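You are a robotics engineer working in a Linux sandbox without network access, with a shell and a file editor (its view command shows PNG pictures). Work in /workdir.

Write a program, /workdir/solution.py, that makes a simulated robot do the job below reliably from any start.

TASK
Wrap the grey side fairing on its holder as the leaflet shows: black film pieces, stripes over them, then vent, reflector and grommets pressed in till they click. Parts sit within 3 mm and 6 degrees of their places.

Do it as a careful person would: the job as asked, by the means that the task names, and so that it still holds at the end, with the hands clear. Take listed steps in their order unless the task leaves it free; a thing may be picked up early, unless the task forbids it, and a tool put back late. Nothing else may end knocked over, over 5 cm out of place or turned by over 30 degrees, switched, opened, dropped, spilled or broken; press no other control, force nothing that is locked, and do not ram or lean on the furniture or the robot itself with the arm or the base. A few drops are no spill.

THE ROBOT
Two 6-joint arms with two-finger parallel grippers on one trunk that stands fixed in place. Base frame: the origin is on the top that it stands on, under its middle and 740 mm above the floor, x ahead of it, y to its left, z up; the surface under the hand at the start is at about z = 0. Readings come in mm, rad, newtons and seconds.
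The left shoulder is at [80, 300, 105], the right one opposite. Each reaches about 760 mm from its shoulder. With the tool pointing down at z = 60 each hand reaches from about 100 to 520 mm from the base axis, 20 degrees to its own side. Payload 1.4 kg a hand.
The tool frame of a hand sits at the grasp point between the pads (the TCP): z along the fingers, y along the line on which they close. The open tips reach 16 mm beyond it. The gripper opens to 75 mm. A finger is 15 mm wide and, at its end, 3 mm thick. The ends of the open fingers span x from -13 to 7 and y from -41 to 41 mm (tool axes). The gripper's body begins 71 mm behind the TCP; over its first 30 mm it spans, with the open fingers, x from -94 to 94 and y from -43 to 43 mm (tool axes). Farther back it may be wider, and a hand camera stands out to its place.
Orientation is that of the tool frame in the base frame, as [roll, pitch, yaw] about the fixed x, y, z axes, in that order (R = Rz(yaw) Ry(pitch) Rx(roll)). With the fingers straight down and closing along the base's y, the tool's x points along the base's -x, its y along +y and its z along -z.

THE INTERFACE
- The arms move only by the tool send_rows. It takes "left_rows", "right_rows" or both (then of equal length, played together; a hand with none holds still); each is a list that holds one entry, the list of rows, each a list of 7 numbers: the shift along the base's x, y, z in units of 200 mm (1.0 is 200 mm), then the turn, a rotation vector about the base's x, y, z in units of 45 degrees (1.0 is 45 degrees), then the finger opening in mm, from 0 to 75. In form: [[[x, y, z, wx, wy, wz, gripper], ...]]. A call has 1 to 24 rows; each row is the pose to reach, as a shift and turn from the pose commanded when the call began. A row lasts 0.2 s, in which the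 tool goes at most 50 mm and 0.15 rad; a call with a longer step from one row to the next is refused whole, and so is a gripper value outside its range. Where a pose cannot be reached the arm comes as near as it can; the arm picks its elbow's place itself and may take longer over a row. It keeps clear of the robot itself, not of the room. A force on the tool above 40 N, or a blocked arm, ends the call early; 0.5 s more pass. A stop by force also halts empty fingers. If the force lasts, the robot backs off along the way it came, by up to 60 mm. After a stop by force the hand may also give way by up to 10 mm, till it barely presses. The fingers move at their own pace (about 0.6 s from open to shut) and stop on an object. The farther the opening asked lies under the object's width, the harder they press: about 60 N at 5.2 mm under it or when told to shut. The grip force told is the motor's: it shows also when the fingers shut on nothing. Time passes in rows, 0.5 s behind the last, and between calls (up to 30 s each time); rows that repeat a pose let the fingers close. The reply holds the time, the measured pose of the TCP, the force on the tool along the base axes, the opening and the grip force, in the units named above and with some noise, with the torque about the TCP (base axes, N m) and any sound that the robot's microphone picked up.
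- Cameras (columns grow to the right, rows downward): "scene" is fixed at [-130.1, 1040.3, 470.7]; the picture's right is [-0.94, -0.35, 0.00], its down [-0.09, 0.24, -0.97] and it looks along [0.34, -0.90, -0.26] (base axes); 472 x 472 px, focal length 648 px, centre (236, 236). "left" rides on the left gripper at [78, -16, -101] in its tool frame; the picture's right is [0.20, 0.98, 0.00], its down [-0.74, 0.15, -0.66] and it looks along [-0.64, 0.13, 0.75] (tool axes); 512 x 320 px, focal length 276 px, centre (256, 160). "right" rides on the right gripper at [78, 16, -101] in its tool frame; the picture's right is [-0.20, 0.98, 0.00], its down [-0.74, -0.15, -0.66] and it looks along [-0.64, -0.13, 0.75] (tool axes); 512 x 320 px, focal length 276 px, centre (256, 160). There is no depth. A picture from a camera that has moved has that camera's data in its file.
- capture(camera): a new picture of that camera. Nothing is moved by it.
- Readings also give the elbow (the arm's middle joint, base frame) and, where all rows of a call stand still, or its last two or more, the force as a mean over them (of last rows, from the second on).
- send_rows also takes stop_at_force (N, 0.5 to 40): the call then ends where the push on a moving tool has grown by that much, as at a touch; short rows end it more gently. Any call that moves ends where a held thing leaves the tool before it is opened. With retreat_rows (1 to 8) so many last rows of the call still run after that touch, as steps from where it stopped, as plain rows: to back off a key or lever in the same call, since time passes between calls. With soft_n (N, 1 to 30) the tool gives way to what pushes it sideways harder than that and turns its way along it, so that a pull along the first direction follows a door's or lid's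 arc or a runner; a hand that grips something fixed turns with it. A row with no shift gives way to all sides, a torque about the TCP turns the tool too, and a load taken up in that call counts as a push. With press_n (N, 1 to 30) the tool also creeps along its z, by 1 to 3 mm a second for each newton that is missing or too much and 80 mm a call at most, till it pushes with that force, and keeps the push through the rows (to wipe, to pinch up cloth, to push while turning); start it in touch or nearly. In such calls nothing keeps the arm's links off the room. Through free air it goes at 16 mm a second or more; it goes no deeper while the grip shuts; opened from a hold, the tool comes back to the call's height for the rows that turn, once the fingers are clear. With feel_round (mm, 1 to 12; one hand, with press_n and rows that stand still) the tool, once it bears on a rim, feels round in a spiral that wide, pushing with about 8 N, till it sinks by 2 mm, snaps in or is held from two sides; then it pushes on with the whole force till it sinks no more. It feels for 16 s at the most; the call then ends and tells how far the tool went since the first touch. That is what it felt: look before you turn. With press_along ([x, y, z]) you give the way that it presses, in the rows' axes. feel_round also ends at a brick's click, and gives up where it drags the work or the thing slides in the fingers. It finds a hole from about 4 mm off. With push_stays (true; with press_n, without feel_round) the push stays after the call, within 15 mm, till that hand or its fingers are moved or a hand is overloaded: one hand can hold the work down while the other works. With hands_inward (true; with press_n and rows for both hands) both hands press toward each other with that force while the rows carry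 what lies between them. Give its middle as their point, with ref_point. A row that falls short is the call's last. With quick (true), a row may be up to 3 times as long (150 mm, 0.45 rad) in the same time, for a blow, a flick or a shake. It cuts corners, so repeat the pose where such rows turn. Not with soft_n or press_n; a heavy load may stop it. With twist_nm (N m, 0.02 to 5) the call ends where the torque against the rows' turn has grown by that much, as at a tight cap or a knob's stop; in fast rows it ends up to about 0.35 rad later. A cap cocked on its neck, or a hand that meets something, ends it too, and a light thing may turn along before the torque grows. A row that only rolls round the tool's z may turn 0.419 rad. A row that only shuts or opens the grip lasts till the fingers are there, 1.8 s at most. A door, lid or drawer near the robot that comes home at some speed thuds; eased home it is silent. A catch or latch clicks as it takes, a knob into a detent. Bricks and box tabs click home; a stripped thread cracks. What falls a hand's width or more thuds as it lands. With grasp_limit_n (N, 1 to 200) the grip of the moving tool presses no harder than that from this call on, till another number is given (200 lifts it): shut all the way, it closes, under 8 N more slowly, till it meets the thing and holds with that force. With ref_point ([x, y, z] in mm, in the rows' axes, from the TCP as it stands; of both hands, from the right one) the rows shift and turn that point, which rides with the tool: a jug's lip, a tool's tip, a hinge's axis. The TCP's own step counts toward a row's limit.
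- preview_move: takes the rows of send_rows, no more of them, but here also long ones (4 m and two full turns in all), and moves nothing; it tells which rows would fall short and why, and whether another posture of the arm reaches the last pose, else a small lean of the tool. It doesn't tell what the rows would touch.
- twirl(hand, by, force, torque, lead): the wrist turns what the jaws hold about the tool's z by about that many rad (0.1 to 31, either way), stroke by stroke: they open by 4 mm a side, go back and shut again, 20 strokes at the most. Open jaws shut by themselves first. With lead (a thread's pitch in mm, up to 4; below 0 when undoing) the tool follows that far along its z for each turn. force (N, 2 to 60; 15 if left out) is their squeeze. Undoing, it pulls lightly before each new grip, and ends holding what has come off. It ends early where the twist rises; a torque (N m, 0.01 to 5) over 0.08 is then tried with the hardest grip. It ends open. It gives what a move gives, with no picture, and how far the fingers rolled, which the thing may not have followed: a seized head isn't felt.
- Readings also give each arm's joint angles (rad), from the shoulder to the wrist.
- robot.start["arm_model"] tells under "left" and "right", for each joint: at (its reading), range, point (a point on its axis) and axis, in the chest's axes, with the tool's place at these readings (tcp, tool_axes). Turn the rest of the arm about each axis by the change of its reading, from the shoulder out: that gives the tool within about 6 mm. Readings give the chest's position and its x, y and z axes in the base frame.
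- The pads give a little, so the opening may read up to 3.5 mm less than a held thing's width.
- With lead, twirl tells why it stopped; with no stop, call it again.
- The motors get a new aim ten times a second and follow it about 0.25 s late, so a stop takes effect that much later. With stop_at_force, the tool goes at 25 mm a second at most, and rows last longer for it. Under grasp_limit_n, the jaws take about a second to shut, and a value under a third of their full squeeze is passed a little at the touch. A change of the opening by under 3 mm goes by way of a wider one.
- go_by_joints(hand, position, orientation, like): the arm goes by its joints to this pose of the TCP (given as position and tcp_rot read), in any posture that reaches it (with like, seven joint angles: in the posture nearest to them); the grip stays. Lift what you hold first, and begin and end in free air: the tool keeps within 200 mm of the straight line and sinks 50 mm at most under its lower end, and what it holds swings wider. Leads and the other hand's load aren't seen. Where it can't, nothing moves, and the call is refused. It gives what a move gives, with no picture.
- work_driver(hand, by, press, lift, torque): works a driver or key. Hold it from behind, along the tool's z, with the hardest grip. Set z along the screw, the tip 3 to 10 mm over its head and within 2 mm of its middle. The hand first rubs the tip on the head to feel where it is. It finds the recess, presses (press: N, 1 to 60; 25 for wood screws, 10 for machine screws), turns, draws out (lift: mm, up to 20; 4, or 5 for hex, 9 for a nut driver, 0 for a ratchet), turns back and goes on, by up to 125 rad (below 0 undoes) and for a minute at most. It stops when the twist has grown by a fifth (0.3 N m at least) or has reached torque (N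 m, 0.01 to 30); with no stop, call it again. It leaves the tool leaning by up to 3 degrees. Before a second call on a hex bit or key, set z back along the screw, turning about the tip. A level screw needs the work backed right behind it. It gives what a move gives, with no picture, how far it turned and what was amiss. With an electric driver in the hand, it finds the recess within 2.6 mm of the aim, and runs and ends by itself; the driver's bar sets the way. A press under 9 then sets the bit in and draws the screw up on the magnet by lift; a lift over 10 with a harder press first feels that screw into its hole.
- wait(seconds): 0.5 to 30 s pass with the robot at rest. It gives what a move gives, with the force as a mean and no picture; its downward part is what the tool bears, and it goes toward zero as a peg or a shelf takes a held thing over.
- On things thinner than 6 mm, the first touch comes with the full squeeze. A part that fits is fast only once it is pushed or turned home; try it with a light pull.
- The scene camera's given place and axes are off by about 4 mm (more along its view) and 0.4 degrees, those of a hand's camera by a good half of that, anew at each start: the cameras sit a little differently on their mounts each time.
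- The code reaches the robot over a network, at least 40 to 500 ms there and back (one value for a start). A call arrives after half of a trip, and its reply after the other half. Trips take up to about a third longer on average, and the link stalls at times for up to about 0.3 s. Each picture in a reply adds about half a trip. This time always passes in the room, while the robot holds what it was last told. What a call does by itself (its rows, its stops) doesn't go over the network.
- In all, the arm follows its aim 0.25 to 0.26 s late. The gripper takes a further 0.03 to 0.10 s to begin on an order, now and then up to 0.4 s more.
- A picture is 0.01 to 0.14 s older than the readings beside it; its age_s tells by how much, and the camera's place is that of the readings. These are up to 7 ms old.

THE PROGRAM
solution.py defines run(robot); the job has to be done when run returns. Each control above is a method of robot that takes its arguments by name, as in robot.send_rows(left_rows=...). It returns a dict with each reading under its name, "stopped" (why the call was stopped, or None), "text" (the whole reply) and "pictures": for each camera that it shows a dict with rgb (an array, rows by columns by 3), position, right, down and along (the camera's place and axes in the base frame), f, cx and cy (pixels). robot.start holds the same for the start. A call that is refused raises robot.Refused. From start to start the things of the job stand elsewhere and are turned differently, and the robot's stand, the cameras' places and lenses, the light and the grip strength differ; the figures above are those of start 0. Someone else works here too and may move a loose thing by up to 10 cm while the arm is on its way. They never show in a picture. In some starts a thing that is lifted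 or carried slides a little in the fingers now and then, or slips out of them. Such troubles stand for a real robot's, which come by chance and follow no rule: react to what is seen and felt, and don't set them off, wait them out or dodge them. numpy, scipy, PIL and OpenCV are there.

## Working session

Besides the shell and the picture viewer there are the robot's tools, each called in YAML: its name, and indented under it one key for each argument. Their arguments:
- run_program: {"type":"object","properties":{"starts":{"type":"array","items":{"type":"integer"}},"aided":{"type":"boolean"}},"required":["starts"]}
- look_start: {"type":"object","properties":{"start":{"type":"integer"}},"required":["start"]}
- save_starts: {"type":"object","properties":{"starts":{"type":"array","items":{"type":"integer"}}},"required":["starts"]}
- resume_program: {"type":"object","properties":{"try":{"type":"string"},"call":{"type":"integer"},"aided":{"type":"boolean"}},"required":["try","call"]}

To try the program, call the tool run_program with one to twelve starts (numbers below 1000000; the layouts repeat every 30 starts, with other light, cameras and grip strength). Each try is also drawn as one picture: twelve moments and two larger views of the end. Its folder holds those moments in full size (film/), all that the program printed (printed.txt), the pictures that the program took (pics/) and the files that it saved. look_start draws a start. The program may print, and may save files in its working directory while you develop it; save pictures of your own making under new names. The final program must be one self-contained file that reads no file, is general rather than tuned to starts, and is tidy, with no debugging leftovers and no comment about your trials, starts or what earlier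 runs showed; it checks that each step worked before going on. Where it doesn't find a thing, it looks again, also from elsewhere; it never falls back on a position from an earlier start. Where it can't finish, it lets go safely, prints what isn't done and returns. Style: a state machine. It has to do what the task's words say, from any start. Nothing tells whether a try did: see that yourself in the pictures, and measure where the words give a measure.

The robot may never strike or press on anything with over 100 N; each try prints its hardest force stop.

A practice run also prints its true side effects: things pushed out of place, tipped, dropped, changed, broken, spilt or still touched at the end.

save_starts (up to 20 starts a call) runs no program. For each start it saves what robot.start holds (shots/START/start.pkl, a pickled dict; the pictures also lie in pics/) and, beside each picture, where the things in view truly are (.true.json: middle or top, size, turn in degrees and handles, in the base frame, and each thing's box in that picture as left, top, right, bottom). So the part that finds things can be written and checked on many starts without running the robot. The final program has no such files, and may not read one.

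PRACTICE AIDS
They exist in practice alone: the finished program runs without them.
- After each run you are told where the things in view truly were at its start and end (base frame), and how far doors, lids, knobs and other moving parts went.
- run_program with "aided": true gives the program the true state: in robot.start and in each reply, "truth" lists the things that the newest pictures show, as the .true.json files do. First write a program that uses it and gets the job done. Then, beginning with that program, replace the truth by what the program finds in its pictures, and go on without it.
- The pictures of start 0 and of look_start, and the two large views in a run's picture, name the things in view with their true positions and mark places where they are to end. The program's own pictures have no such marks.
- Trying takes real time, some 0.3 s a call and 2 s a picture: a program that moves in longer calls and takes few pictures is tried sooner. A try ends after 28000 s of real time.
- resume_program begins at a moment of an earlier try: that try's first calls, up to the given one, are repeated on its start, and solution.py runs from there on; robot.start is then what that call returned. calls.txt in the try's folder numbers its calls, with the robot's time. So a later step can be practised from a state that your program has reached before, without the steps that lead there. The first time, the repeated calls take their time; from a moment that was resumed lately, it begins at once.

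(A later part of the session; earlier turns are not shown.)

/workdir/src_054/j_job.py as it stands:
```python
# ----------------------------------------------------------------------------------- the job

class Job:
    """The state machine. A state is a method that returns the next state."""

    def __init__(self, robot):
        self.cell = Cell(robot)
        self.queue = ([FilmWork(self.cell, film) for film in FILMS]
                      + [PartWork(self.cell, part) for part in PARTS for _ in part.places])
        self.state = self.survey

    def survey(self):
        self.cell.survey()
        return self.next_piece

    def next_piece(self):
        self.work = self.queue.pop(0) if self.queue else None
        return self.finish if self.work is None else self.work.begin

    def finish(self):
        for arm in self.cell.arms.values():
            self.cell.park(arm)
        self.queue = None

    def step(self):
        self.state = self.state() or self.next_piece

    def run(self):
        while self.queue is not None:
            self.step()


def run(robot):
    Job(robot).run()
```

```bash
cd /workdir && cat src/j_job.py src/g_cell.py && cat hook.py
```

```text
# ----------------------------------------------------------------------------------- the job

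TRIES = 5


class Job:
    """The state machine. A state is a method that returns the next state, or None when its work is done.

    A state that fails raises Trouble. Its work then names the state to go on with, a few times.
    """

    def __init__(self, robot):
        self.cell, self.refused = Cell(robot), robot.Refused
        self.queue = ([Survey(self.cell)] + [FilmWork(self.cell, film) for film in FILMS]
                      + [PartWork(self.cell, part) for part in PARTS for _ in part.places])
        self.state, self.troubles = self.queue[0].begin, []

    def next_work(self):
        del self.queue[0]
        self.troubles = []
        return self.queue[0].begin if self.queue else self.finish

    def give_up(self):
        with contextlib.suppress(Trouble, self.refused):
            self.queue[0].give_up(self.troubles[-1])
        self.cell.faults += [f'the {work.name} is not done' for work in self.queue]
        return self.finish

    def finish(self):
        """Takes the hands clear, and tells how it went."""
        for arm in self.cell.arms.values():
            arm.claim = []
            with contextlib.suppress(Trouble, self.refused):
                self.cell.park(arm)
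        print('Amiss: ' + '; '.join(self.cell.faults) if self.cell.faults else 'The fairing is wrapped and fitted.')
        return self.end

    def end(self):
        """The last state."""

    def step(self):
        try:
            self.state = self.state() or self.next_work
        except (Trouble, self.refused) as trouble:
            print(f'Trouble: {trouble}')
            self.troubles.append(self.state)
            self.state = self.queue[0].recovery(self.state) if len(self.troubles) < TRIES else self.give_up

    def run(self):
        while self.state != self.end:
            self.step()


def run(robot):
    Job(robot).run()
# ------------------------------------------------------------------------- the bench as a whole

class Cell:
    """The robot at its bench, and what it knows of the things there."""

    def __init__(self, robot):
        self.bench = Bench()
        self.arms = {hand: Arm(robot, hand, self.bench) for hand in SIDE}
        left, right = self.arms.values()
        left.other, right.other = right, left
        self.calibration = Calibration([left, right])
        self.blocks = {}
        self.done, self.faults = {}, []
        self.search = Search(self)

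    @property
    def fairing(self):
        return self.calibration.fairing

    def park(self, arm):
        side = SIDE[arm.hand]
        ahead, x, y, z = grid([0.55, 0.75], [330, 290, 370], [380, 440, 320], [210, 250, 290])
        tools = frame(np.c_[x, side * y, z], -X, np.c_[ahead, 0 * x + 0.15 * side, 0 * x - 0.82])
        tool = arm.choose(tools, np.arange(len(tools), dtype=float), 15)
        if tool is None:
            raise Trouble(f'the {arm.hand} arm finds no place to wait')
        if norm(place(tool) - place(arm.tool)) > 10:
            arm.travel(tool)

    def sight_fairing(self, arm, view, search=False):
        """Fits the fairing in the view and calibrates with it; gives the fit or None."""
        fit = None if self.fairing is None else fit_fairing(view, self.fairing, self.done)
        if fit is None and search:
            fit = spot_fairing(view, (100, -420), (520, 320))
        if fit is not None:
            self.calibration.add(arm, view, fit)
            self.bench.set_fairing(self.fairing)
        return fit

    def find_fairing(self, arm):
        for y in (-50, -190, 90, -50):
            guess = shift([300, y, 0]) @ turn(Z, deg(-90)) if self.fairing is None else self.fairing
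            view = arm.look_at(apply(guess, RIM + 2 * Z), 390, vec(0.45, -0.3 * SIDE[arm.hand] + y / 1000, -0.85),
                               AJAR)
            if view is not None and self.sight_fairing(arm, view, search=True):
                return
        raise Trouble('the fairing is not to be seen')

    def calibrate(self, arm):
        """Finds the camera's true mount from the fingers, and the arm's errors from views of the fairing."""
        side = SIDE[arm.hand]
        views = [arm.view_of(arm.robot.start['pictures'][arm.hand])]
        views[0].opening = arm.robot.start[arm.hand + '_opening']
        self.find_fairing(arm)
        for toward, wrist in (((0.5, -0.3, -0.8), (0, 0)), ((0.1, -0.5, -0.85), (-0.4, 0.8)),
                              ((0.6, -0.1, -0.8), (0.6, -0.2)), ((0.7, -0.55, -0.5), (0, -1.2)),
                              ((0.2, -0.8, -0.55), (-0.6, 1.5)), ((0.5, -0.6, -0.6), (-0.7, -0.4)),
                              ((0.3, -0.2, -0.9), (0.3, 0.6)), ((0.6, -0.4, -0.7), (0.3, -0.7))):
            view = arm.look_at(apply(self.fairing, RIM + 2 * Z), 280, vec(*toward) * (1, side, 1), AJAR,
                               wrist=side * vec(*wrist), stiffness=1.5)
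            if view is not None and self.sight_fairing(arm, view, search=True):
                views.append(view)
        if len(views) < 5:
            raise Trouble(f'the {arm.hand} camera sees the fairing too badly')
        for view in views:
            view.camera = arm.told_mount
            view.covered[:] = 0
        fit = Fit(views, finger_edges, np.eye(4), (2, 2, 2, 1e-4, 1e-4, 1e-4), (9, 6, 4, 2, 2))
        arm.mount = inv(fit.pose) @ arm.told_mount
        for _ in range(3):
            self.calibration.improve()
        self.bench.set_fairing(self.fairing)

    def films_on(self, hand):
        return [film for film in FILMS if film.hand == hand and film.name not in self.done]

    def set_block(self, hand, pose):
        self.blocks[hand] = pose
        self.bench.set_block(hand, pose)

    def find_block(self, arm):
        """Looks for the arm's liner block; gives the view, and the block's pose as fitted in it."""
        side = SIDE[arm.hand]
        around = self.blocks.get(arm.hand, shift(place(self.fairing) + (115, 320 * side, 0)))
        for aside, toward in (((0, 0, 0), (0.5, 0, -0.85)), ((-70, -60 * side, 0), (0.3, -0.2 * side, -0.9)),
                              ((0, 90 * side, 0), (0.6, 0.1 * side, -0.8))):
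            view = arm.look_at(apply(around, LINER + 3 * Z) + aside, 300, vec(*toward))
            fit = view and spot_block(view, self.films_on(arm.hand), place(around) - 220, place(around) + 220)
            if fit:
                middle = apply(fit.pose, 70 * Z)
                self.set_block(arm.hand, frame(middle * (1, 1, 0), fit.pose[:3, 0], Z))
                return view, fit.pose
        raise Trouble(f'the {arm.hand} liner block is not to be seen')


class Survey:
    """The states that calibrate the arms and find the fairing and the liner blocks."""
    name = 'survey of the bench'

    def __init__(self, cell):
        self.cell, self.arms = cell, list(cell.arms.values())

    def recovery(self, state):
        return state

    def give_up(self, state):
        """Nothing is held yet."""

    def begin(self):
        """Raises both hands over whatever may stand on the bench."""
        for arm in self.arms:
            up = shift((190 - arm.tcp[2, 3]) * Z) @ arm.tool
            outward = unit(np.cross(Z, place(up) - shoulder(arm.hand)))
            arm.glide(frame(place(up), up[:3, 0], apply(turn(outward, deg(-20)), -Z)))
        return self.calibrate

    def calibrate(self):
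        self.cell.park(self.arms[0].other)
        self.cell.calibrate(self.arms[0])
        del self.arms[0]
        return self.calibrate if self.arms else self.find_blocks

    def find_blocks(self):
        cell = self.cell
        for arm in cell.arms.values():
            if arm.hand not in cell.blocks:
                cell.park(arm.other)
                cell.find_block(arm)
        del cell.bench.solids['unknown']
        return None


# ---- dev hook (not in the final program)
import pickle as _pk, sys as _sys, time as _time, traceback as _tb, types as _ty, io as _io
np.set_printoptions(precision=2,suppress=True,linewidth=200)
_REC=[]; _LOG=open('log.txt','w',buffering=1); _N=[0]; _CK={}
def log(*a): print(f'[{_N[0]}]',*a,file=_LOG)
class _Robot:
    def __init__(s,r): s.r=r; s.start=r.start; s.Refused=r.Refused; _REC.append(('start',{},r.start))
    def __getattr__(s,name):
        def call(**k):
            o=getattr(s.r,name)(**k); _REC.append((name,k,o)); _N[0]+=1
            if name!='capture':
                extra=[l for l in o['text'].split('\n') if l and not l.startswith(('stops so far','t:','left_','right_','chest','left joints','right joints'))]
                if extra and name!='preview_move': log('  !',name,[a for a in k if 'rows' in a],' | '.join(extra)[:300])
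            return o
        return call
class _P(_pk.Pickler):
    def persistent_id(s,o):
        if isinstance(o,type) and o.__name__=='Refused': return ('refused',)
        if isinstance(o,_Robot): return 'robot'
        if isinstance(o,Film): return ('film',FILMS.index(o))
        if isinstance(o,type) and globals().get(o.__name__) is o and o is not Rotation: return ('class',o.__name__)
        if isinstance(o,Part): return ('part',PARTS.index(o))
def _dump(o): b=_io.BytesIO(); _P(b).dump(o); return b.getvalue()
def _load(b,robot):
    class U(_pk.Unpickler):
        def persistent_load(s,p): return robot if p=='robot' else robot.Refused if p[0]=='refused' else FILMS[p[1]] if p[0]=='film' else PARTS[p[1]] if p[0]=='part' else globals()[p[1]]
    return U(_io.BytesIO(b)).load()
def dev(main):
    def run(robot):
        t=_time.process_time()
        try: main(_Robot(robot))
        except Exception: log(_tb.format_exc()); print('DEV CRASH')
        finally: log('cpu',_time.process_time()-t); _pk.dump(_REC,open('rec.pkl','wb')); _pk.dump(_CK,open('ck.pkl','wb'))
    return run
def watch(owner,name,say):
    f=getattr(owner,name) if not isinstance(owner,dict) else owner[name]
    def g(*a,**k):
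        r=f(*a,**k); say(r,*a,**k); return r
    g.__name__=name
    if isinstance(owner,dict): owner[name]=g
    else: setattr(owner,name,g)
def _st(T): return step_of(T)*[1,1,1,57.3,57.3,57.3]
_fit0=Fit.__init__
def _fit(s,views,e,pose,spread,reaches):
    _fit0(s,views,e,pose,spread,reaches); log('   fit',_sys._getframe(1).f_code.co_name,f'{s.found}/{s.seen}',_st(inv(pose)@s.pose))
Fit.__init__=_fit
def print(*a,_p=print): log('PRINT',*a); _p(*a)
def make_job(robot):
    if not RESUME: return Job(robot)
    ck=_pk.load(open(f'/workdir/runs/{RESUME[0]}/ck.pkl','rb')); _N[0]=RESUME[1]
    return _load(ck[RESUME[1]],robot)
def drive(job,stop=lambda name,piece: False):
    _JOB[:]=[job]
    while job.state!=job.end:
        name,piece=job.state.__name__,getattr(job.state.__self__,'name','')
        _CK[_N[0]]=_dump(job)
        if name not in ('steer','lower'): log('STATE',name,piece,'t',job.cell.arms['left'].reply['t'])
        if stop(name,piece): break
        job.step()
watch(FilmWork,'plan',lambda r,s: log('plan',s.name,'pitch',np.degrees(s.pitches).round(),'roll',np.sign(s.rolls),'skew %.0f'%np.degrees(s.skew),'side',s.side,'angle %.0f'%np.degrees(s.angle)))
def _meas(r,s,v,ex):
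    if not r: log('measure FAILED'); return
    f=s.film; h=f.hold; tip=vec(f.length/2,0,0); ta=f.bent(s.shape,tip)-f.bent(ex,tip); tb=f.bent(s.shape,h)-f.bent(ex,h)
    if not ex[4:].any(): log('FINAL',s.name,'x y deg',s.shape[:3]*(1,1,57.3),'corner %.1f'%norm(f.bent(s.shape,f.outline)-f.outline).max(),'col',np.percentile(v.colours(v.project(apply(s.fairing@f.target,f.bent(s.shape,f.spots(5,3))))),(10,50,90),axis=1).T.ravel().round(1)); return
    log('meas S%.2f r%d'%(s.share,s.looks),'tip %5.1f %5.1f'%tuple(ta[:2]),'tab %5.1f %5.1f %5.1f'%tuple(tb),'hd %4.1f'%np.degrees(s.shape[2]),'sl %2.0f'%np.degrees(s.shape[-1]),'off',s.offset.round(1),'skew %.0f'%np.degrees(s.skew),'F' if s.fairing is not s.cell.fairing else '-')
watch(FilmWork,'measure',_meas)
def _blk(s,spread,f=FilmWork.see_block):
    a=s.tools()[PINCHING]; r=f(s,spread); b=s.tools()[PINCHING]; B=s.cell.blocks[s.holder.hand][:3,:3]
    log('see_block',r,'moved',(place(b)-place(a))@B,'tool off',(place(s.holder.tool)-place(b))@B); return r
FilmWork.see_block=_blk
watch(FilmWork,'dab',lambda r,s,a,tools: log('dab',a.hand,len(tools),'off',(place(a.tool)-place(tools[-1]))@(s.cell.fairing@s.lying)[:3,:3],'lean %.0f'%np.degrees(np.arccos(-tools[0][:3,2]@(s.cell.fairing@s.lying)[:3,2])),'force',a.force))
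_LAG=[]
watch(Arm,'lag',lambda r,s: _LAG.append(int(round(norm(r)))) if _sys._getframe(2).f_code.co_name=='peel' else None)
watch(FilmWork,'peel',lambda r,s: (log('lags',_LAG),_LAG.clear()))
def variant():
    import os,re
    log('cwd',os.getcwd()); m=re.search(r'start(\d+)',os.getcwd())
    if m and not RESUME: return int(m.group(1))//30
    for k in range(100):
        try: os.mkdir(f'/workdir/cnt/{k}'); return k
        except FileExistsError: pass
def half_survey(c,hand):
    for arm in c.arms.values():
        up = shift(75 * Z) @ arm.tool; outward = unit(np.cross(Z, place(up) - shoulder(arm.hand)))
        arm.glide(frame(place(up), up[:3, 0], apply(turn(outward, deg(-20)), -Z)))
    arm=c.arms[hand]; c.park(arm.other); c.calibrate(arm); c.find_block(arm); del c.bench.solids['unknown']
watch(Search,'examine',lambda r,s,part,p: log('examine',part.name,p.round(),None if r is None else (place(r).round(1),'tilt %.0f'%np.degrees(np.arccos(min(1,r[2,2]))))))
watch(Search,'scan',lambda r,s,a,b: log('scan unseen',s.unseen.sum(),[(x[1].name[0],*x[0][:2].round().astype(int).tolist(),round(float(x[2]),1)) for x in s.blobs]))
watch(PartWork,'plan',lambda r,s: log('plan',s.name,s.arm.hand,s.hole,'pick z',(s.pose@s.grasp)[:3,2],'x',(s.pose@s.grasp)[:3,0],'place z',(s.goal@s.grasp)[:3,2],'x',(s.goal@s.grasp)[:3,0],place(s.goal).round()))
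watch(PartWork,'in_hand',lambda r,s,v: log('in_hand',r,'tips',place(s.grasp),'z',s.grasp[:3,2],'opening',s.arm.opening))
_JOB=[]
def _pushlog(r,s,f,*a,**k):
    w=_JOB[0].queue[0]
    if f.any(): log('push',f[2],'force',s.force,'part-goal',place(inv(w.goal)@s.tool@inv(w.grasp)),'op',s.opening,s.heard)
watch(Arm,'push',_pushlog)
watch(PartWork,'probe',lambda r,s,o: log('probe',o[:2],'->',r,'turn',np.degrees(rotvec(inv(s.goal)@s.arm.tool@inv(s.grasp))),'F',s.arm.force,s.arm.heard))
watch(FilmWork,'rock_loose',lambda r,s,t: log('rock_loose',r,'lag %.1f'%norm(s.holder.lag())))
def _letgo(s,away,f=FilmWork.let_go):
    s.holder.snap(); f(s,away); log('let_go lag',s.holder.lag()@s.target[:3,:3],'helper',s.helper.lag()@s.target[:3,:3]); s.holder.snap()
FilmWork.let_go=_letgo
def _peel(s,f=FilmWork.peel):
    r=f(s); return r
def _pinch(s,f=FilmWork.pinch):
    r=f(s); s.holder.snap(); return r
_pinch.__name__='pinch'; FilmWork.pinch=_pinch
```

```bash
cd /workdir && cat src/e_robot.py
```

```text
# --------------------------------------------------------------------------------- the robot

SHUT, AJAR, WIDE = 0, 8, 75
# Solids that only stand for things that may be there.
VAGUE = ('unknown', 'clutter')
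DEAD_BAND = deg(0.2)
STIFFNESS = vec(80, 80, 80, 10, 10, 10)
# How far an arm's errors may go: joint zeros, joint sag per N m, and shift and tilt of base and camera.
ERROR_SPREAD = np.r_[deg([1.5, 2, 3, 3, 3, 4]), deg([0.001, 0.3, 0.4, 1, 1.5, 1]),
                     6, 6, 4, deg([0.6, 0.8, 0.001]), 0.01, 0.01, 0.01, deg([0.25] * 3)]


class Trouble(Exception):
    """A step did not work."""


def camera_pose(picture):
    return frame(vec(*picture['position']), vec(*picture['right']), vec(*picture['along']))


def hovering(tool, normal):
    """From where the fingertips come down on a surface, and where they go afterwards."""
    return shift(9 * normal) @ tool @ shift(-15 * Z)


def first_that(costs, works, limit=600):
    """Index of the cheapest candidate for which works(indices) is true, or None."""
    order = np.argsort(costs)[:limit]
    order = order[np.isfinite(costs[order])]
    for begin in range(0, len(order), 24):
        batch = order[begin:begin + 24]
        good = works(batch)
        if good.any():
            return batch[good.argmax()]
    return None


def shortest_way(stops, free):
    """Some of the stops, from the first to the second, such that free(a, b) holds for each leg; or None."""
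    costs = norm(stops[:, None] - stops) ** 2
    checked = functools.lru_cache(None)(lambda a, b: free(stops[a], stops[b]))
    for _ in range(150):
        following = dijkstra(costs, indices=1, return_predecessors=True)[1]
        if following[0] < 0:
            break
        chain = [0]
        while chain[-1] != 1:
            chain.append(following[chain[-1]])
        blocked = [(a, b) for a, b in zip(chain, chain[1:]) if not checked(a, b)]
        for a, b in blocked:
            costs[a, b] = costs[b, a] = np.inf
        if not blocked:
            way = [0]
            while way[-1] != 1:
                way.append(next(b for b in chain[::-1] if checked(way[-1], b)))
            return stops[way]
    return None


def gap(centres, radii, others, other_radii):
    """The least distance between two sets of balls, with some allowance."""
    squares = ((centres ** 2).sum(-1)[..., None] + (others ** 2).sum(-1)[..., None, :]
               - 2 * centres @ np.swapaxes(others, -1, -2))
    return (np.sqrt(np.maximum(squares, 0)) - radii[:, None] - other_radii).min((-1, -2)) - 5


class Arm:
    """One arm. Joint angles q are always the motors' readings; tool poses are the true ones."""

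    def __init__(self, robot, hand, bench):
        self.robot, self.hand, self.bench = robot, hand, bench
        self.errors = np.zeros(len(ERROR_SPREAD))
        self.other = None
        self.load, self.claim, self.heard = np.zeros((0, 4)), [], ''
        self.take_in(robot.start)
        self.aim, self.grip = self.tcp, self.opening
        picture = robot.start['pictures'][hand]
        self.told_mount = self.mount = TIP_TO_TCP @ inv(self.tcp) @ camera_pose(picture)
        self.focal, self.wood = picture['f'], WOOD * np.median(picture['rgb'])
        self.random = np.random.default_rng(0)

    def take_in(self, reply):
        self.reply = reply
        self.tcp = shift(reply[self.hand + '_position'])
        self.tcp[:3, :3] = Rotation.from_euler('xyz', reply[self.hand + '_tcp_rot']).as_matrix()
        self.q = joints_for(self.hand, self.tcp @ inv(TIP_TO_TCP))
        self.opening = reply[self.hand + '_opening']
        self.force = vec(*reply[self.hand + '_ft_force'])

    # Where the arm truly is.

    def _bend(self, q, errors):
        return errors[..., :6] + errors[..., 6:12] * gravity_torques(self.hand, q)

    def _base(self, errors):
        foot = shift(shoulder(self.hand) * (1, 1, 0))
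        return foot @ nudge(errors[..., 12:18]) @ inv(foot)

    def links(self, q, errors=None):
        errors = self.errors if errors is None else errors
        base = self._base(errors)
        return [base @ link for link in link_poses(self.hand, q + self._bend(q, errors))]

    def camera(self, q, errors=None):
        errors = self.errors if errors is None else errors
        return self.links(q, errors)[-1] @ nudge(errors[..., 18:]) @ self.mount

    @property
    def tool(self):
        return self.links(self.q)[-1]

    def solve(self, tool):
        q = bent = joints_for(self.hand, inv(self._base(self.errors)) @ tool)
        for _ in range(3):
            q = bent - self._bend(q, self.errors)
        return q

    # What is in the way.

    def balls(self, q, opening, shape=gripper_balls):
        """Centres and radii of balls that cover the arm, the gripper and what it holds."""
        links = self.links(q)
        hand = np.vstack([shape(self.hand, opening), self.load])
        centres = [apply(links[int(link)], centre)[..., None, :]
                   for link, centre in zip(ARM_BALLS[:, 0], ARM_BALLS[:, 1:4])]
        return np.concatenate(centres + [apply(links[-1], hand[:, :3])], -2), np.r_[ARM_BALLS[:, 4], hand[:, 3]]

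    def room(self, q, opening=None, touching=(), alone=False):
        """How far the arm stays from everything but the named things, for each row of q."""
        opening = self.grip if opening is None else opening
        centres, radii = self.balls(q, opening)
        room = (self.bench.distance(centres, touching) - radii)[:, 1:].min(-1)
        centres, radii = self.balls(q, opening, gripper_bulk)
        hand = centres[:, WRIST_BALL:], radii[WRIST_BALL:]
        room = np.minimum(room, gap(*hand, centres[:, :3], radii[:3]))
        room = np.minimum(room, gap(*hand, shoulder(self.hand) - np.outer((25, 60), Z), vec(69, 69)))
        if not alone:
            others, sizes = self.other.balls(np.vstack([self.other.q, *self.other.claim]), self.other.opening,
                                             gripper_bulk)
            room = np.minimum(room, gap(centres, radii, others.reshape(-1, 3), np.tile(sizes, len(others))))
        return np.where(joint_room(q) > 0.012, room, -np.inf)

    def choose(self, tools, costs, margin, opening=None, touching=()):
        """The cheapest of these tool poses that is in reach and free, or None."""
        q = self.solve(tools)
        slack = joint_room(q)
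        costs = np.where(slack > 0.04, costs + np.maximum(0.2 - slack, 0) * 5, np.inf)
        best = first_that(costs, lambda i: self.room(q[i], opening, touching) > margin)
        return None if best is None else tools[best]

    def strain(self, tools, opening, touching=()):
        """What speaks against each tool pose when the other arm is away; inf if it is not possible."""
        q = self.solve(tools)
        slack, room = joint_room(q), np.full(len(q), -np.inf)
        fine = slack > 0.02
        if fine.any():
            room[fine] = self.room(q[fine], opening, touching, alone=True)
        tight = 12 * np.maximum(0.15 - slack, 0) + np.maximum(4 - room, 0) / 3 + 4 * np.maximum(1 - room, 0)
        return np.where(room > -1.5, tight, np.inf)

    def route(self, goal, opening):
        """Joint angles along a free way to the goal."""
        def leg(a, b):
            return a + spaced(a, b, 0.06)[:, None] * (b - a)

        def free(a, b):
            q = leg(a, b)
            from_ends = np.minimum(norm(q - self.q), norm(q - goal))
            return (self.room(q, opening) > np.minimum(least + 3.3 * margin * from_ends, margin)).all()

        ends = self.room(np.array([self.q, goal]), opening)
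        least = min(ends[np.isfinite(ends)], default=0) - 1
        for margin in (12, 9, 5):
            if free(self.q, goal):
                return leg(self.q, goal)
            stops = self.q + self.random.uniform(-0.3, 1.3, (900, 1)).clip(0, 1) * (goal - self.q)
            stops += self.random.normal(0, 1, stops.shape) * self.random.uniform(0.04, 0.55, (len(stops), 1))
            way = shortest_way(np.vstack([self.q, goal, stops[self.room(stops, opening) > margin + 2]]), free)
            if way is not None:
                return np.vstack([leg(a, b) for a, b in zip(way, way[1:])])
        raise Trouble(f'the {self.hand} arm finds no free way')

    # Moving.

    def send(self, tcps, grip, gradually=False, **options):
        """Plays TCP poses as the motors count them; tells whether all of them were played."""
        rows = []
        for a, b in zip([self.aim, *tcps], tcps):
            length = max(norm(place(b) - place(a)) / 48, norm(rotvec(b @ inv(a))) / 0.145)
            rows.extend(between(a, b, spaced([0], [length], 1)))
        grips = np.linspace(self.grip if gradually else grip, grip, len(rows) + 1)[1:].clip(SHUT, WIDE)
        for begin in range(0, len(rows), 24):
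            part = np.array(rows[begin:begin + 24])
            steps = np.c_[(place(part) - place(self.aim)) / 200, rotvec(part @ inv(self.aim)) / deg(45),
                          grips[begin:begin + 24]]
            reply = self.robot.send_rows(**{self.hand + '_rows': [steps.tolist()]}, **options)
            self.take_in(reply)
            self.other.take_in(reply)
            self.aim, self.grip = part[-1], steps[-1, 6]
            self.heard += str(reply.get('heard', ''))
            if reply['stopped'] or 'out of reach' in reply['text']:
                self.aim = self.tcp
                return False
        return True

    def play(self, path, grip=None, in_air=True, **options):
        """Goes through these joint angles, a row for each, leading each joint by its dead band."""
        if joint_room(path).min() < -0.1:
            raise Trouble(f'a pose is out of reach of the {self.hand} arm')
        lead, previous = self._lead()
        rows = []
        for q in np.clip(path, JOINT_LOW, JOINT_HIGH):
            lead, previous = np.clip(lead + 3 * (q - previous), -DEAD_BAND, DEAD_BAND), q
            rows.append(q + lead)
        tcps = link_poses(self.hand, np.array(rows))[-1] @ TIP_TO_TCP
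        done = self.send(tcps, self.grip if grip is None else grip, **options)
        if done and in_air:
            reached = link_poses(self.hand, self.q + lead)[-1] @ TIP_TO_TCP
            self.aim = between(self.aim, reached, 0.5 if norm(place(reached) - place(self.aim)) < 6 else 1.0)
        return done

    def _lead(self):
        """How far the command leads the joints now, and where it means them to be."""
        command = joints_for(self.hand, self.aim @ inv(TIP_TO_TCP))
        lead = np.clip(command - self.q, -DEAD_BAND, DEAD_BAND)
        return lead, command - lead

    def follow(self, path, pace=40, rest=0, **options):
        """Goes through these joint angles at pace mm a row, and rests for some rows."""
        path = np.vstack([self._lead()[1], path])
        tcps = link_poses(self.hand, path)[-1] @ TIP_TO_TCP
        steps = np.maximum(norm(np.diff(place(tcps), axis=0)) / pace,
                           norm(rotvec(tcps[1:] @ inv(tcps[:-1]))) / min(0.12, pace / 200))
        clock = np.r_[0, np.cumsum(steps + 1e-6)]
        ticks = np.r_[spaced([0], clock[-1:], 1), np.ones(rest)] * clock[-1]
        return self.play(np.stack([np.interp(ticks, clock, angles) for angles in path.T], 1), **options)

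    def glide(self, *tools, **options):
        """Goes in straight lines through the tool poses."""
        return self.follow(self.solve(line_through([self.tool, *tools])), **options)

    def travel(self, tool, grip=None, **options):
        """Goes to the tool pose by a free way."""
        widest = max(self.opening, self.grip if grip is None else grip)
        if not self.follow(self.route(self.solve(tool), widest), grip=grip, **options):
            raise Trouble(f'the {self.hand} arm was stopped on its way')

    def settle(self, tool, within, tries=4):
        """Corrects the tool's place until it is that near to the pose."""
        for _ in range(tries):
            if norm(place(self.tool) - place(tool)) < within:
                break
            self.glide(tool, pace=5, rest=2)

    def set_grip(self, grip, **options):
        """Opens or shuts the fingers; a stop halts them, so they are then told again."""
        for _ in range(3):
            if self.send([self.aim] * 2, grip, **options):
                break

    @contextlib.contextmanager
    def carrying(self, points, radius=0):
        """Counts balls round these points of the tool's frame as a part of the arm."""
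        self.load = np.c_[points, np.full(len(points), radius)]
        try:
            yield
        finally:
            self.load = np.zeros((0, 4))

    # Looking.

    def view_of(self, picture):
        rgb = picture['rgb'].astype(np.float32)
        wood = wood_colour(rgb)
        self.wood = self.wood if wood is None else wood
        q = joints_for(self.hand, camera_pose(picture) @ inv(self.told_mount))
        view = View(rgb, self.wood, self.focal, self.camera(q))
        view.q, view.tool, view.opening = q, self.links(q)[-1], self.opening
        view.cover([apply(view.tool, p) for p in finger_pieces(self.opening) + [corners(*GRIPPER_BODY)]], 5)
        other = self.other
        view.cover([apply(other.tool, p) for p in finger_pieces(other.opening)], 5)
        centres, radii = other.balls(other.q, other.opening)
        ball = unit(corners(-np.ones(3), np.ones(3)))
        ball = 1.1 * np.vstack([ball, np.eye(3), -np.eye(3)])
        view.cover([c + r * ball for c, r in zip(centres, radii) if r > 10], 2)
        return view

    def snap(self):
        return self.view_of(self.robot.capture(camera=self.hand)['pictures'][self.hand])

    def hides(self, points, eyes):
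        """Which points this arm hides from each of the eyes."""
        centres, radii = self.balls(self.q, self.opening)
        sight = (eyes[:, None] - points)[:, :, None]
        off = centres - points[:, None]
        along = np.clip((off * sight).sum(-1) / (sight ** 2).sum(-1), 0, 1)
        return (norm(off - along[..., None] * sight) < radii + 4).any(-1)

    def viewpoint(self, points, distance, toward, grip, wrist=(0, 0), stiffness=0.3):
        """A free tool pose from which the camera, looking about toward, sees the points best."""
        target = points.mean(0)
        away, around = (a[7:] for a in grid(deg([0, 10, 20, 32, 45]), deg(np.arange(0, 360, 45))))
        axes = frame(np.zeros(3), vec(0.3, 0.9, 0.1), toward) @ turn(Z, around) @ turn(X, away)
        eyes = target - distance * axes[:, :3, 2]
        hidden = self.bench.hides(points, eyes[:, None], VAGUE) | self.other.hides(points, eyes)
        which, roll, scale, row = grid(np.flatnonzero(hidden.mean(1) < 0.5), deg(np.arange(0, 360, 15)),
                                       (1, 0.87, 0.75, 1.2), (65, 110))
        ray = frame(np.zeros(3), X, np.c_[0 * row, row - HEIGHT / 2, 0 * row + self.focal])
        eyes = target + scale[:, None] * (eyes[which] - target)
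        cameras = shift(eyes) @ axes[which] @ turn(Z, roll) @ inv(ray)
        blank = View(np.zeros((1, 1, 3)), WOOD, self.focal, self.mount)
        blank.cover(finger_pieces(grip) + [corners(*GRIPPER_BODY)], 10)
        tools = cameras @ inv(self.mount)
        missed = (hidden[which] | ~blank.shows(apply(inv(tools), points), 20)).mean(1)
        q = joints_for(self.hand, tools)
        costs = (8 * missed + away[which] / deg(20) + 6 * abs(scale - 1)
                 + stiffness * (2 * abs(q[:, 4] - wrist[0]) + abs(q[:, 5] - wrist[1])))
        return self.choose(tools, np.where(missed < 0.5, costs, np.inf), 12, grip)

    def look_at(self, points, distance, toward, grip=WIDE, **options):
        """Goes to such a viewpoint and takes a picture; None if there is none."""
        tool = self.viewpoint(points, distance, toward, grip, **options)
        if tool is None:
            return None
        self.travel(tool, grip, rest=2)
        return self.snap()

    # Pressing.

    def fingertips_on(self, points, normal):
        """Free tool poses that set the shut fingertips on these points of a surface, or None."""
        lean, around, roll = grid(deg([0, 15, 30, 45, 58, 68]), *[deg(np.arange(0, 360, 15))] * 2)
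        attitude = frame(np.zeros(3), X, -normal) @ turn(Z, around) @ turn(Y, -lean) @ turn(Z, roll)
        tip, shaft = (apply(attitude, corners((x0, -y, z), (x1, y, z))) for z, x0, x1, _, y in FINGER[:2])
        bearing = np.exp(-tip @ normal / 0.5)
        attitude = shift(-np.einsum('nk,nkc->nc', bearing, tip) / bearing.sum(1)[:, None]) @ attitude
        outer = points[np.unique(np.r_[points[:, :2].argmin(0), points[:, :2].argmax(0)])]
        touching = shift(outer + 3 * normal)[:, None] @ attitude
        q = self.solve(np.concatenate([touching, hovering(touching, normal)]))
        slack = joint_room(q).min(0)
        costs = lean / deg(15) + 5 * np.maximum(0.3 - slack, 0) + 0.15 * norm(q[0] - self.q)
        tip_first = (shaft @ normal).min(1) > (tip @ normal).min(1) + 5

        def works(chosen):
            room = self.room(q[:, chosen].reshape(-1, 6), SHUT, ('fairing', 'clutter'))
            return room.reshape(len(q), -1).min(0) > 5

        best = first_that(np.where((slack > 0.11) & tip_first, costs, np.inf), works, len(costs))
        return None if best is None else shift(points) @ attitude[best]

    def push(self, force, rows=3):
        """Pushes with this force on what the tool touches; with no force, just stops pushing."""
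        return self.play(np.tile(self.q + self.give(self.q, force), (rows, 1)), in_air=False)

    def give(self, q, force):
        """How far the command must lie beyond the joint angles for the fingertips to exert the force."""
        links = self.links(q)
        levers = [np.cross(link[..., :3, :3] @ axis, place(links[-1]) - place(link))
                  for link, axis in zip(links, JOINT_AXES)]
        return np.stack(levers, -1).swapaxes(-1, -2) @ force / 1000 / STIFFNESS

    def pecks(self, tools, normal, force):
        """For each tool pose on a surface, the joint angles of rows that press there and lift off again."""
        above, touching = (self.solve(shift(height * normal) @ tools) for height in (7, 1.5))
        pressing = [touching + self.give(touching, -share * force * normal) for share in (0.3, 1, 1)]
        return np.stack([above, touching, *pressing, touching, above], 1)

    def lag(self):
        """How far the fingertips are held back from where the command would bring them."""
        return place(self.links(self._lead()[1])[-1]) - place(self.tool)


class Bench:
    """What stands on the bench, as far as it is known."""

    def __init__(self):
        self.solids = {'bench': Solid([(0, 0, 1, 0)]), 'pole': Solid.box((-200, -60, 0), (55, 60, 900)),
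                       'unknown': Solid([(0, 0, 1, 125)]), 'clutter': Solid([(0, 0, 1, 24)]),
                       'back': Solid([(-0.92, 0, 0.39, -480)])}

    def distance(self, points, but=()):
        return np.min([solid.distance(points) for name, solid in self.solids.items() if name not in but], 0)

    def hides(self, points, eye, but=()):
        return np.any([solid.hides(points, eye) for name, solid in self.solids.items() if name not in but], 0)

    def blank_out(self, view, level):
        """Covers in the view what stands above the level, and the arms' feet."""
        pixels = np.dstack(np.meshgrid(np.arange(2, WIDTH, 4), np.arange(2, HEIGHT, 4)))
        hidden = self.hides(view.on_level(pixels, level), view.eye, VAGUE)
        view.covered |= cv2.dilate(np.kron(hidden, np.ones((4, 4))).astype(np.uint8), np.ones((5, 5)))
        view.cover([shoulder(hand) + corners((-45, -105, -105), (45, 105, -100)) for hand in SIDE], 3)
        return view

    def set_fairing(self, pose):
        """Enters the fairing and the fixtures round its holder."""
        for name, solid in (('fairing', FAIRING), ('holder', Solid.box((-148, -94, 0), (148, 94, 20))),
                            ('board', Solid.box((-156, 129, 0), (134, 185, 16))),
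                            ('back', Solid([(0, -0.87, 0.5, -213)])),
                            ('rack', Solid.box((458, -75, 0), (600, 210, 20))),
                            ('panels', Solid([*Solid.box((472, -5, 0), (531, 155, 125)).planes, (0, -0.57, 0.82, 43)])),
                            ('sign', Solid.box((560, -62, 0), (580, 196, 80))),
                            ('rolls', Solid.box((250, 300, 0), (700, 500, 450)))):
            self.solids[name] = solid.at(pose)

    def set_block(self, hand, pose):
        self.solids[hand + ' block'] = Solid.box((-84, -105, 0), (84, 105, 71)).at(pose)


class Calibration:
    """Finds the errors of both arms, and where the fairing is, from all fits to the fairing."""

    def __init__(self, arms):
        self.arms, self.sightings, self.fairing = arms, {arm: [] for arm in arms}, None

    def add(self, arm, view, fit):
        noise = np.diag(np.r_[[0.6] * 3, [deg(0.2)] * 3] ** 2)
        trust = np.linalg.cholesky(np.linalg.inv(np.linalg.inv(fit.info + 1e-4 * np.eye(6)) + noise)).T
        self.sightings[arm].append((view.q, inv(fit.pose) @ view.camera, trust))
        if self.fairing is None:
            self.fairing = frame(place(fit.pose) * (1, 1, 0), fit.pose[:3, 0], Z)
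        for _ in range(3):
            self.improve()

    def improve(self):
        size = len(ERROR_SPREAD)
        spread = np.r_[ERROR_SPREAD, ERROR_SPREAD, 100, 100, 0.5]
        state = np.r_[self.arms[0].errors, self.arms[1].errors, 0, 0, 0] / spread
        normal, pull = np.eye(len(state)), -state
        for k, arm in enumerate(self.arms):
            if not self.sightings[arm]:
                continue
            q, seen, trust = map(np.array, zip(*self.sightings[arm]))
            own = np.r_[k * size + np.arange(size), -3, -2, -1]
            trials = (state[own] + 1e-4 * np.eye(size + 4, size + 3, -1))[:, None] * spread[own]
            fairing = self.fairing @ self._slide(trials[..., size:])
            misses = step_of(seen @ inv(arm.camera(q, trials[..., :size])) @ fairing)
            misses = np.einsum('nij,tnj->tni', trust, misses)
            misses = (misses / np.sqrt(1 + norm(misses[0]) / 8)[:, None]).reshape(len(trials), -1)
            slopes = (misses[1:] - misses[0]) / 1e-4
            normal[np.ix_(own, own)] += slopes @ slopes.T
            pull[own] -= slopes @ misses[0]
        state = (state + np.linalg.solve(normal, pull)) * spread
        self.arms[0].errors, self.arms[1].errors = state[:size], state[size:-3]
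        self.fairing = self.fairing @ self._slide(state[-3:])

    @staticmethod
    def _slide(step):
        return shift(step * (1, 1, 0)) @ turn(Z, step[..., 2])
```

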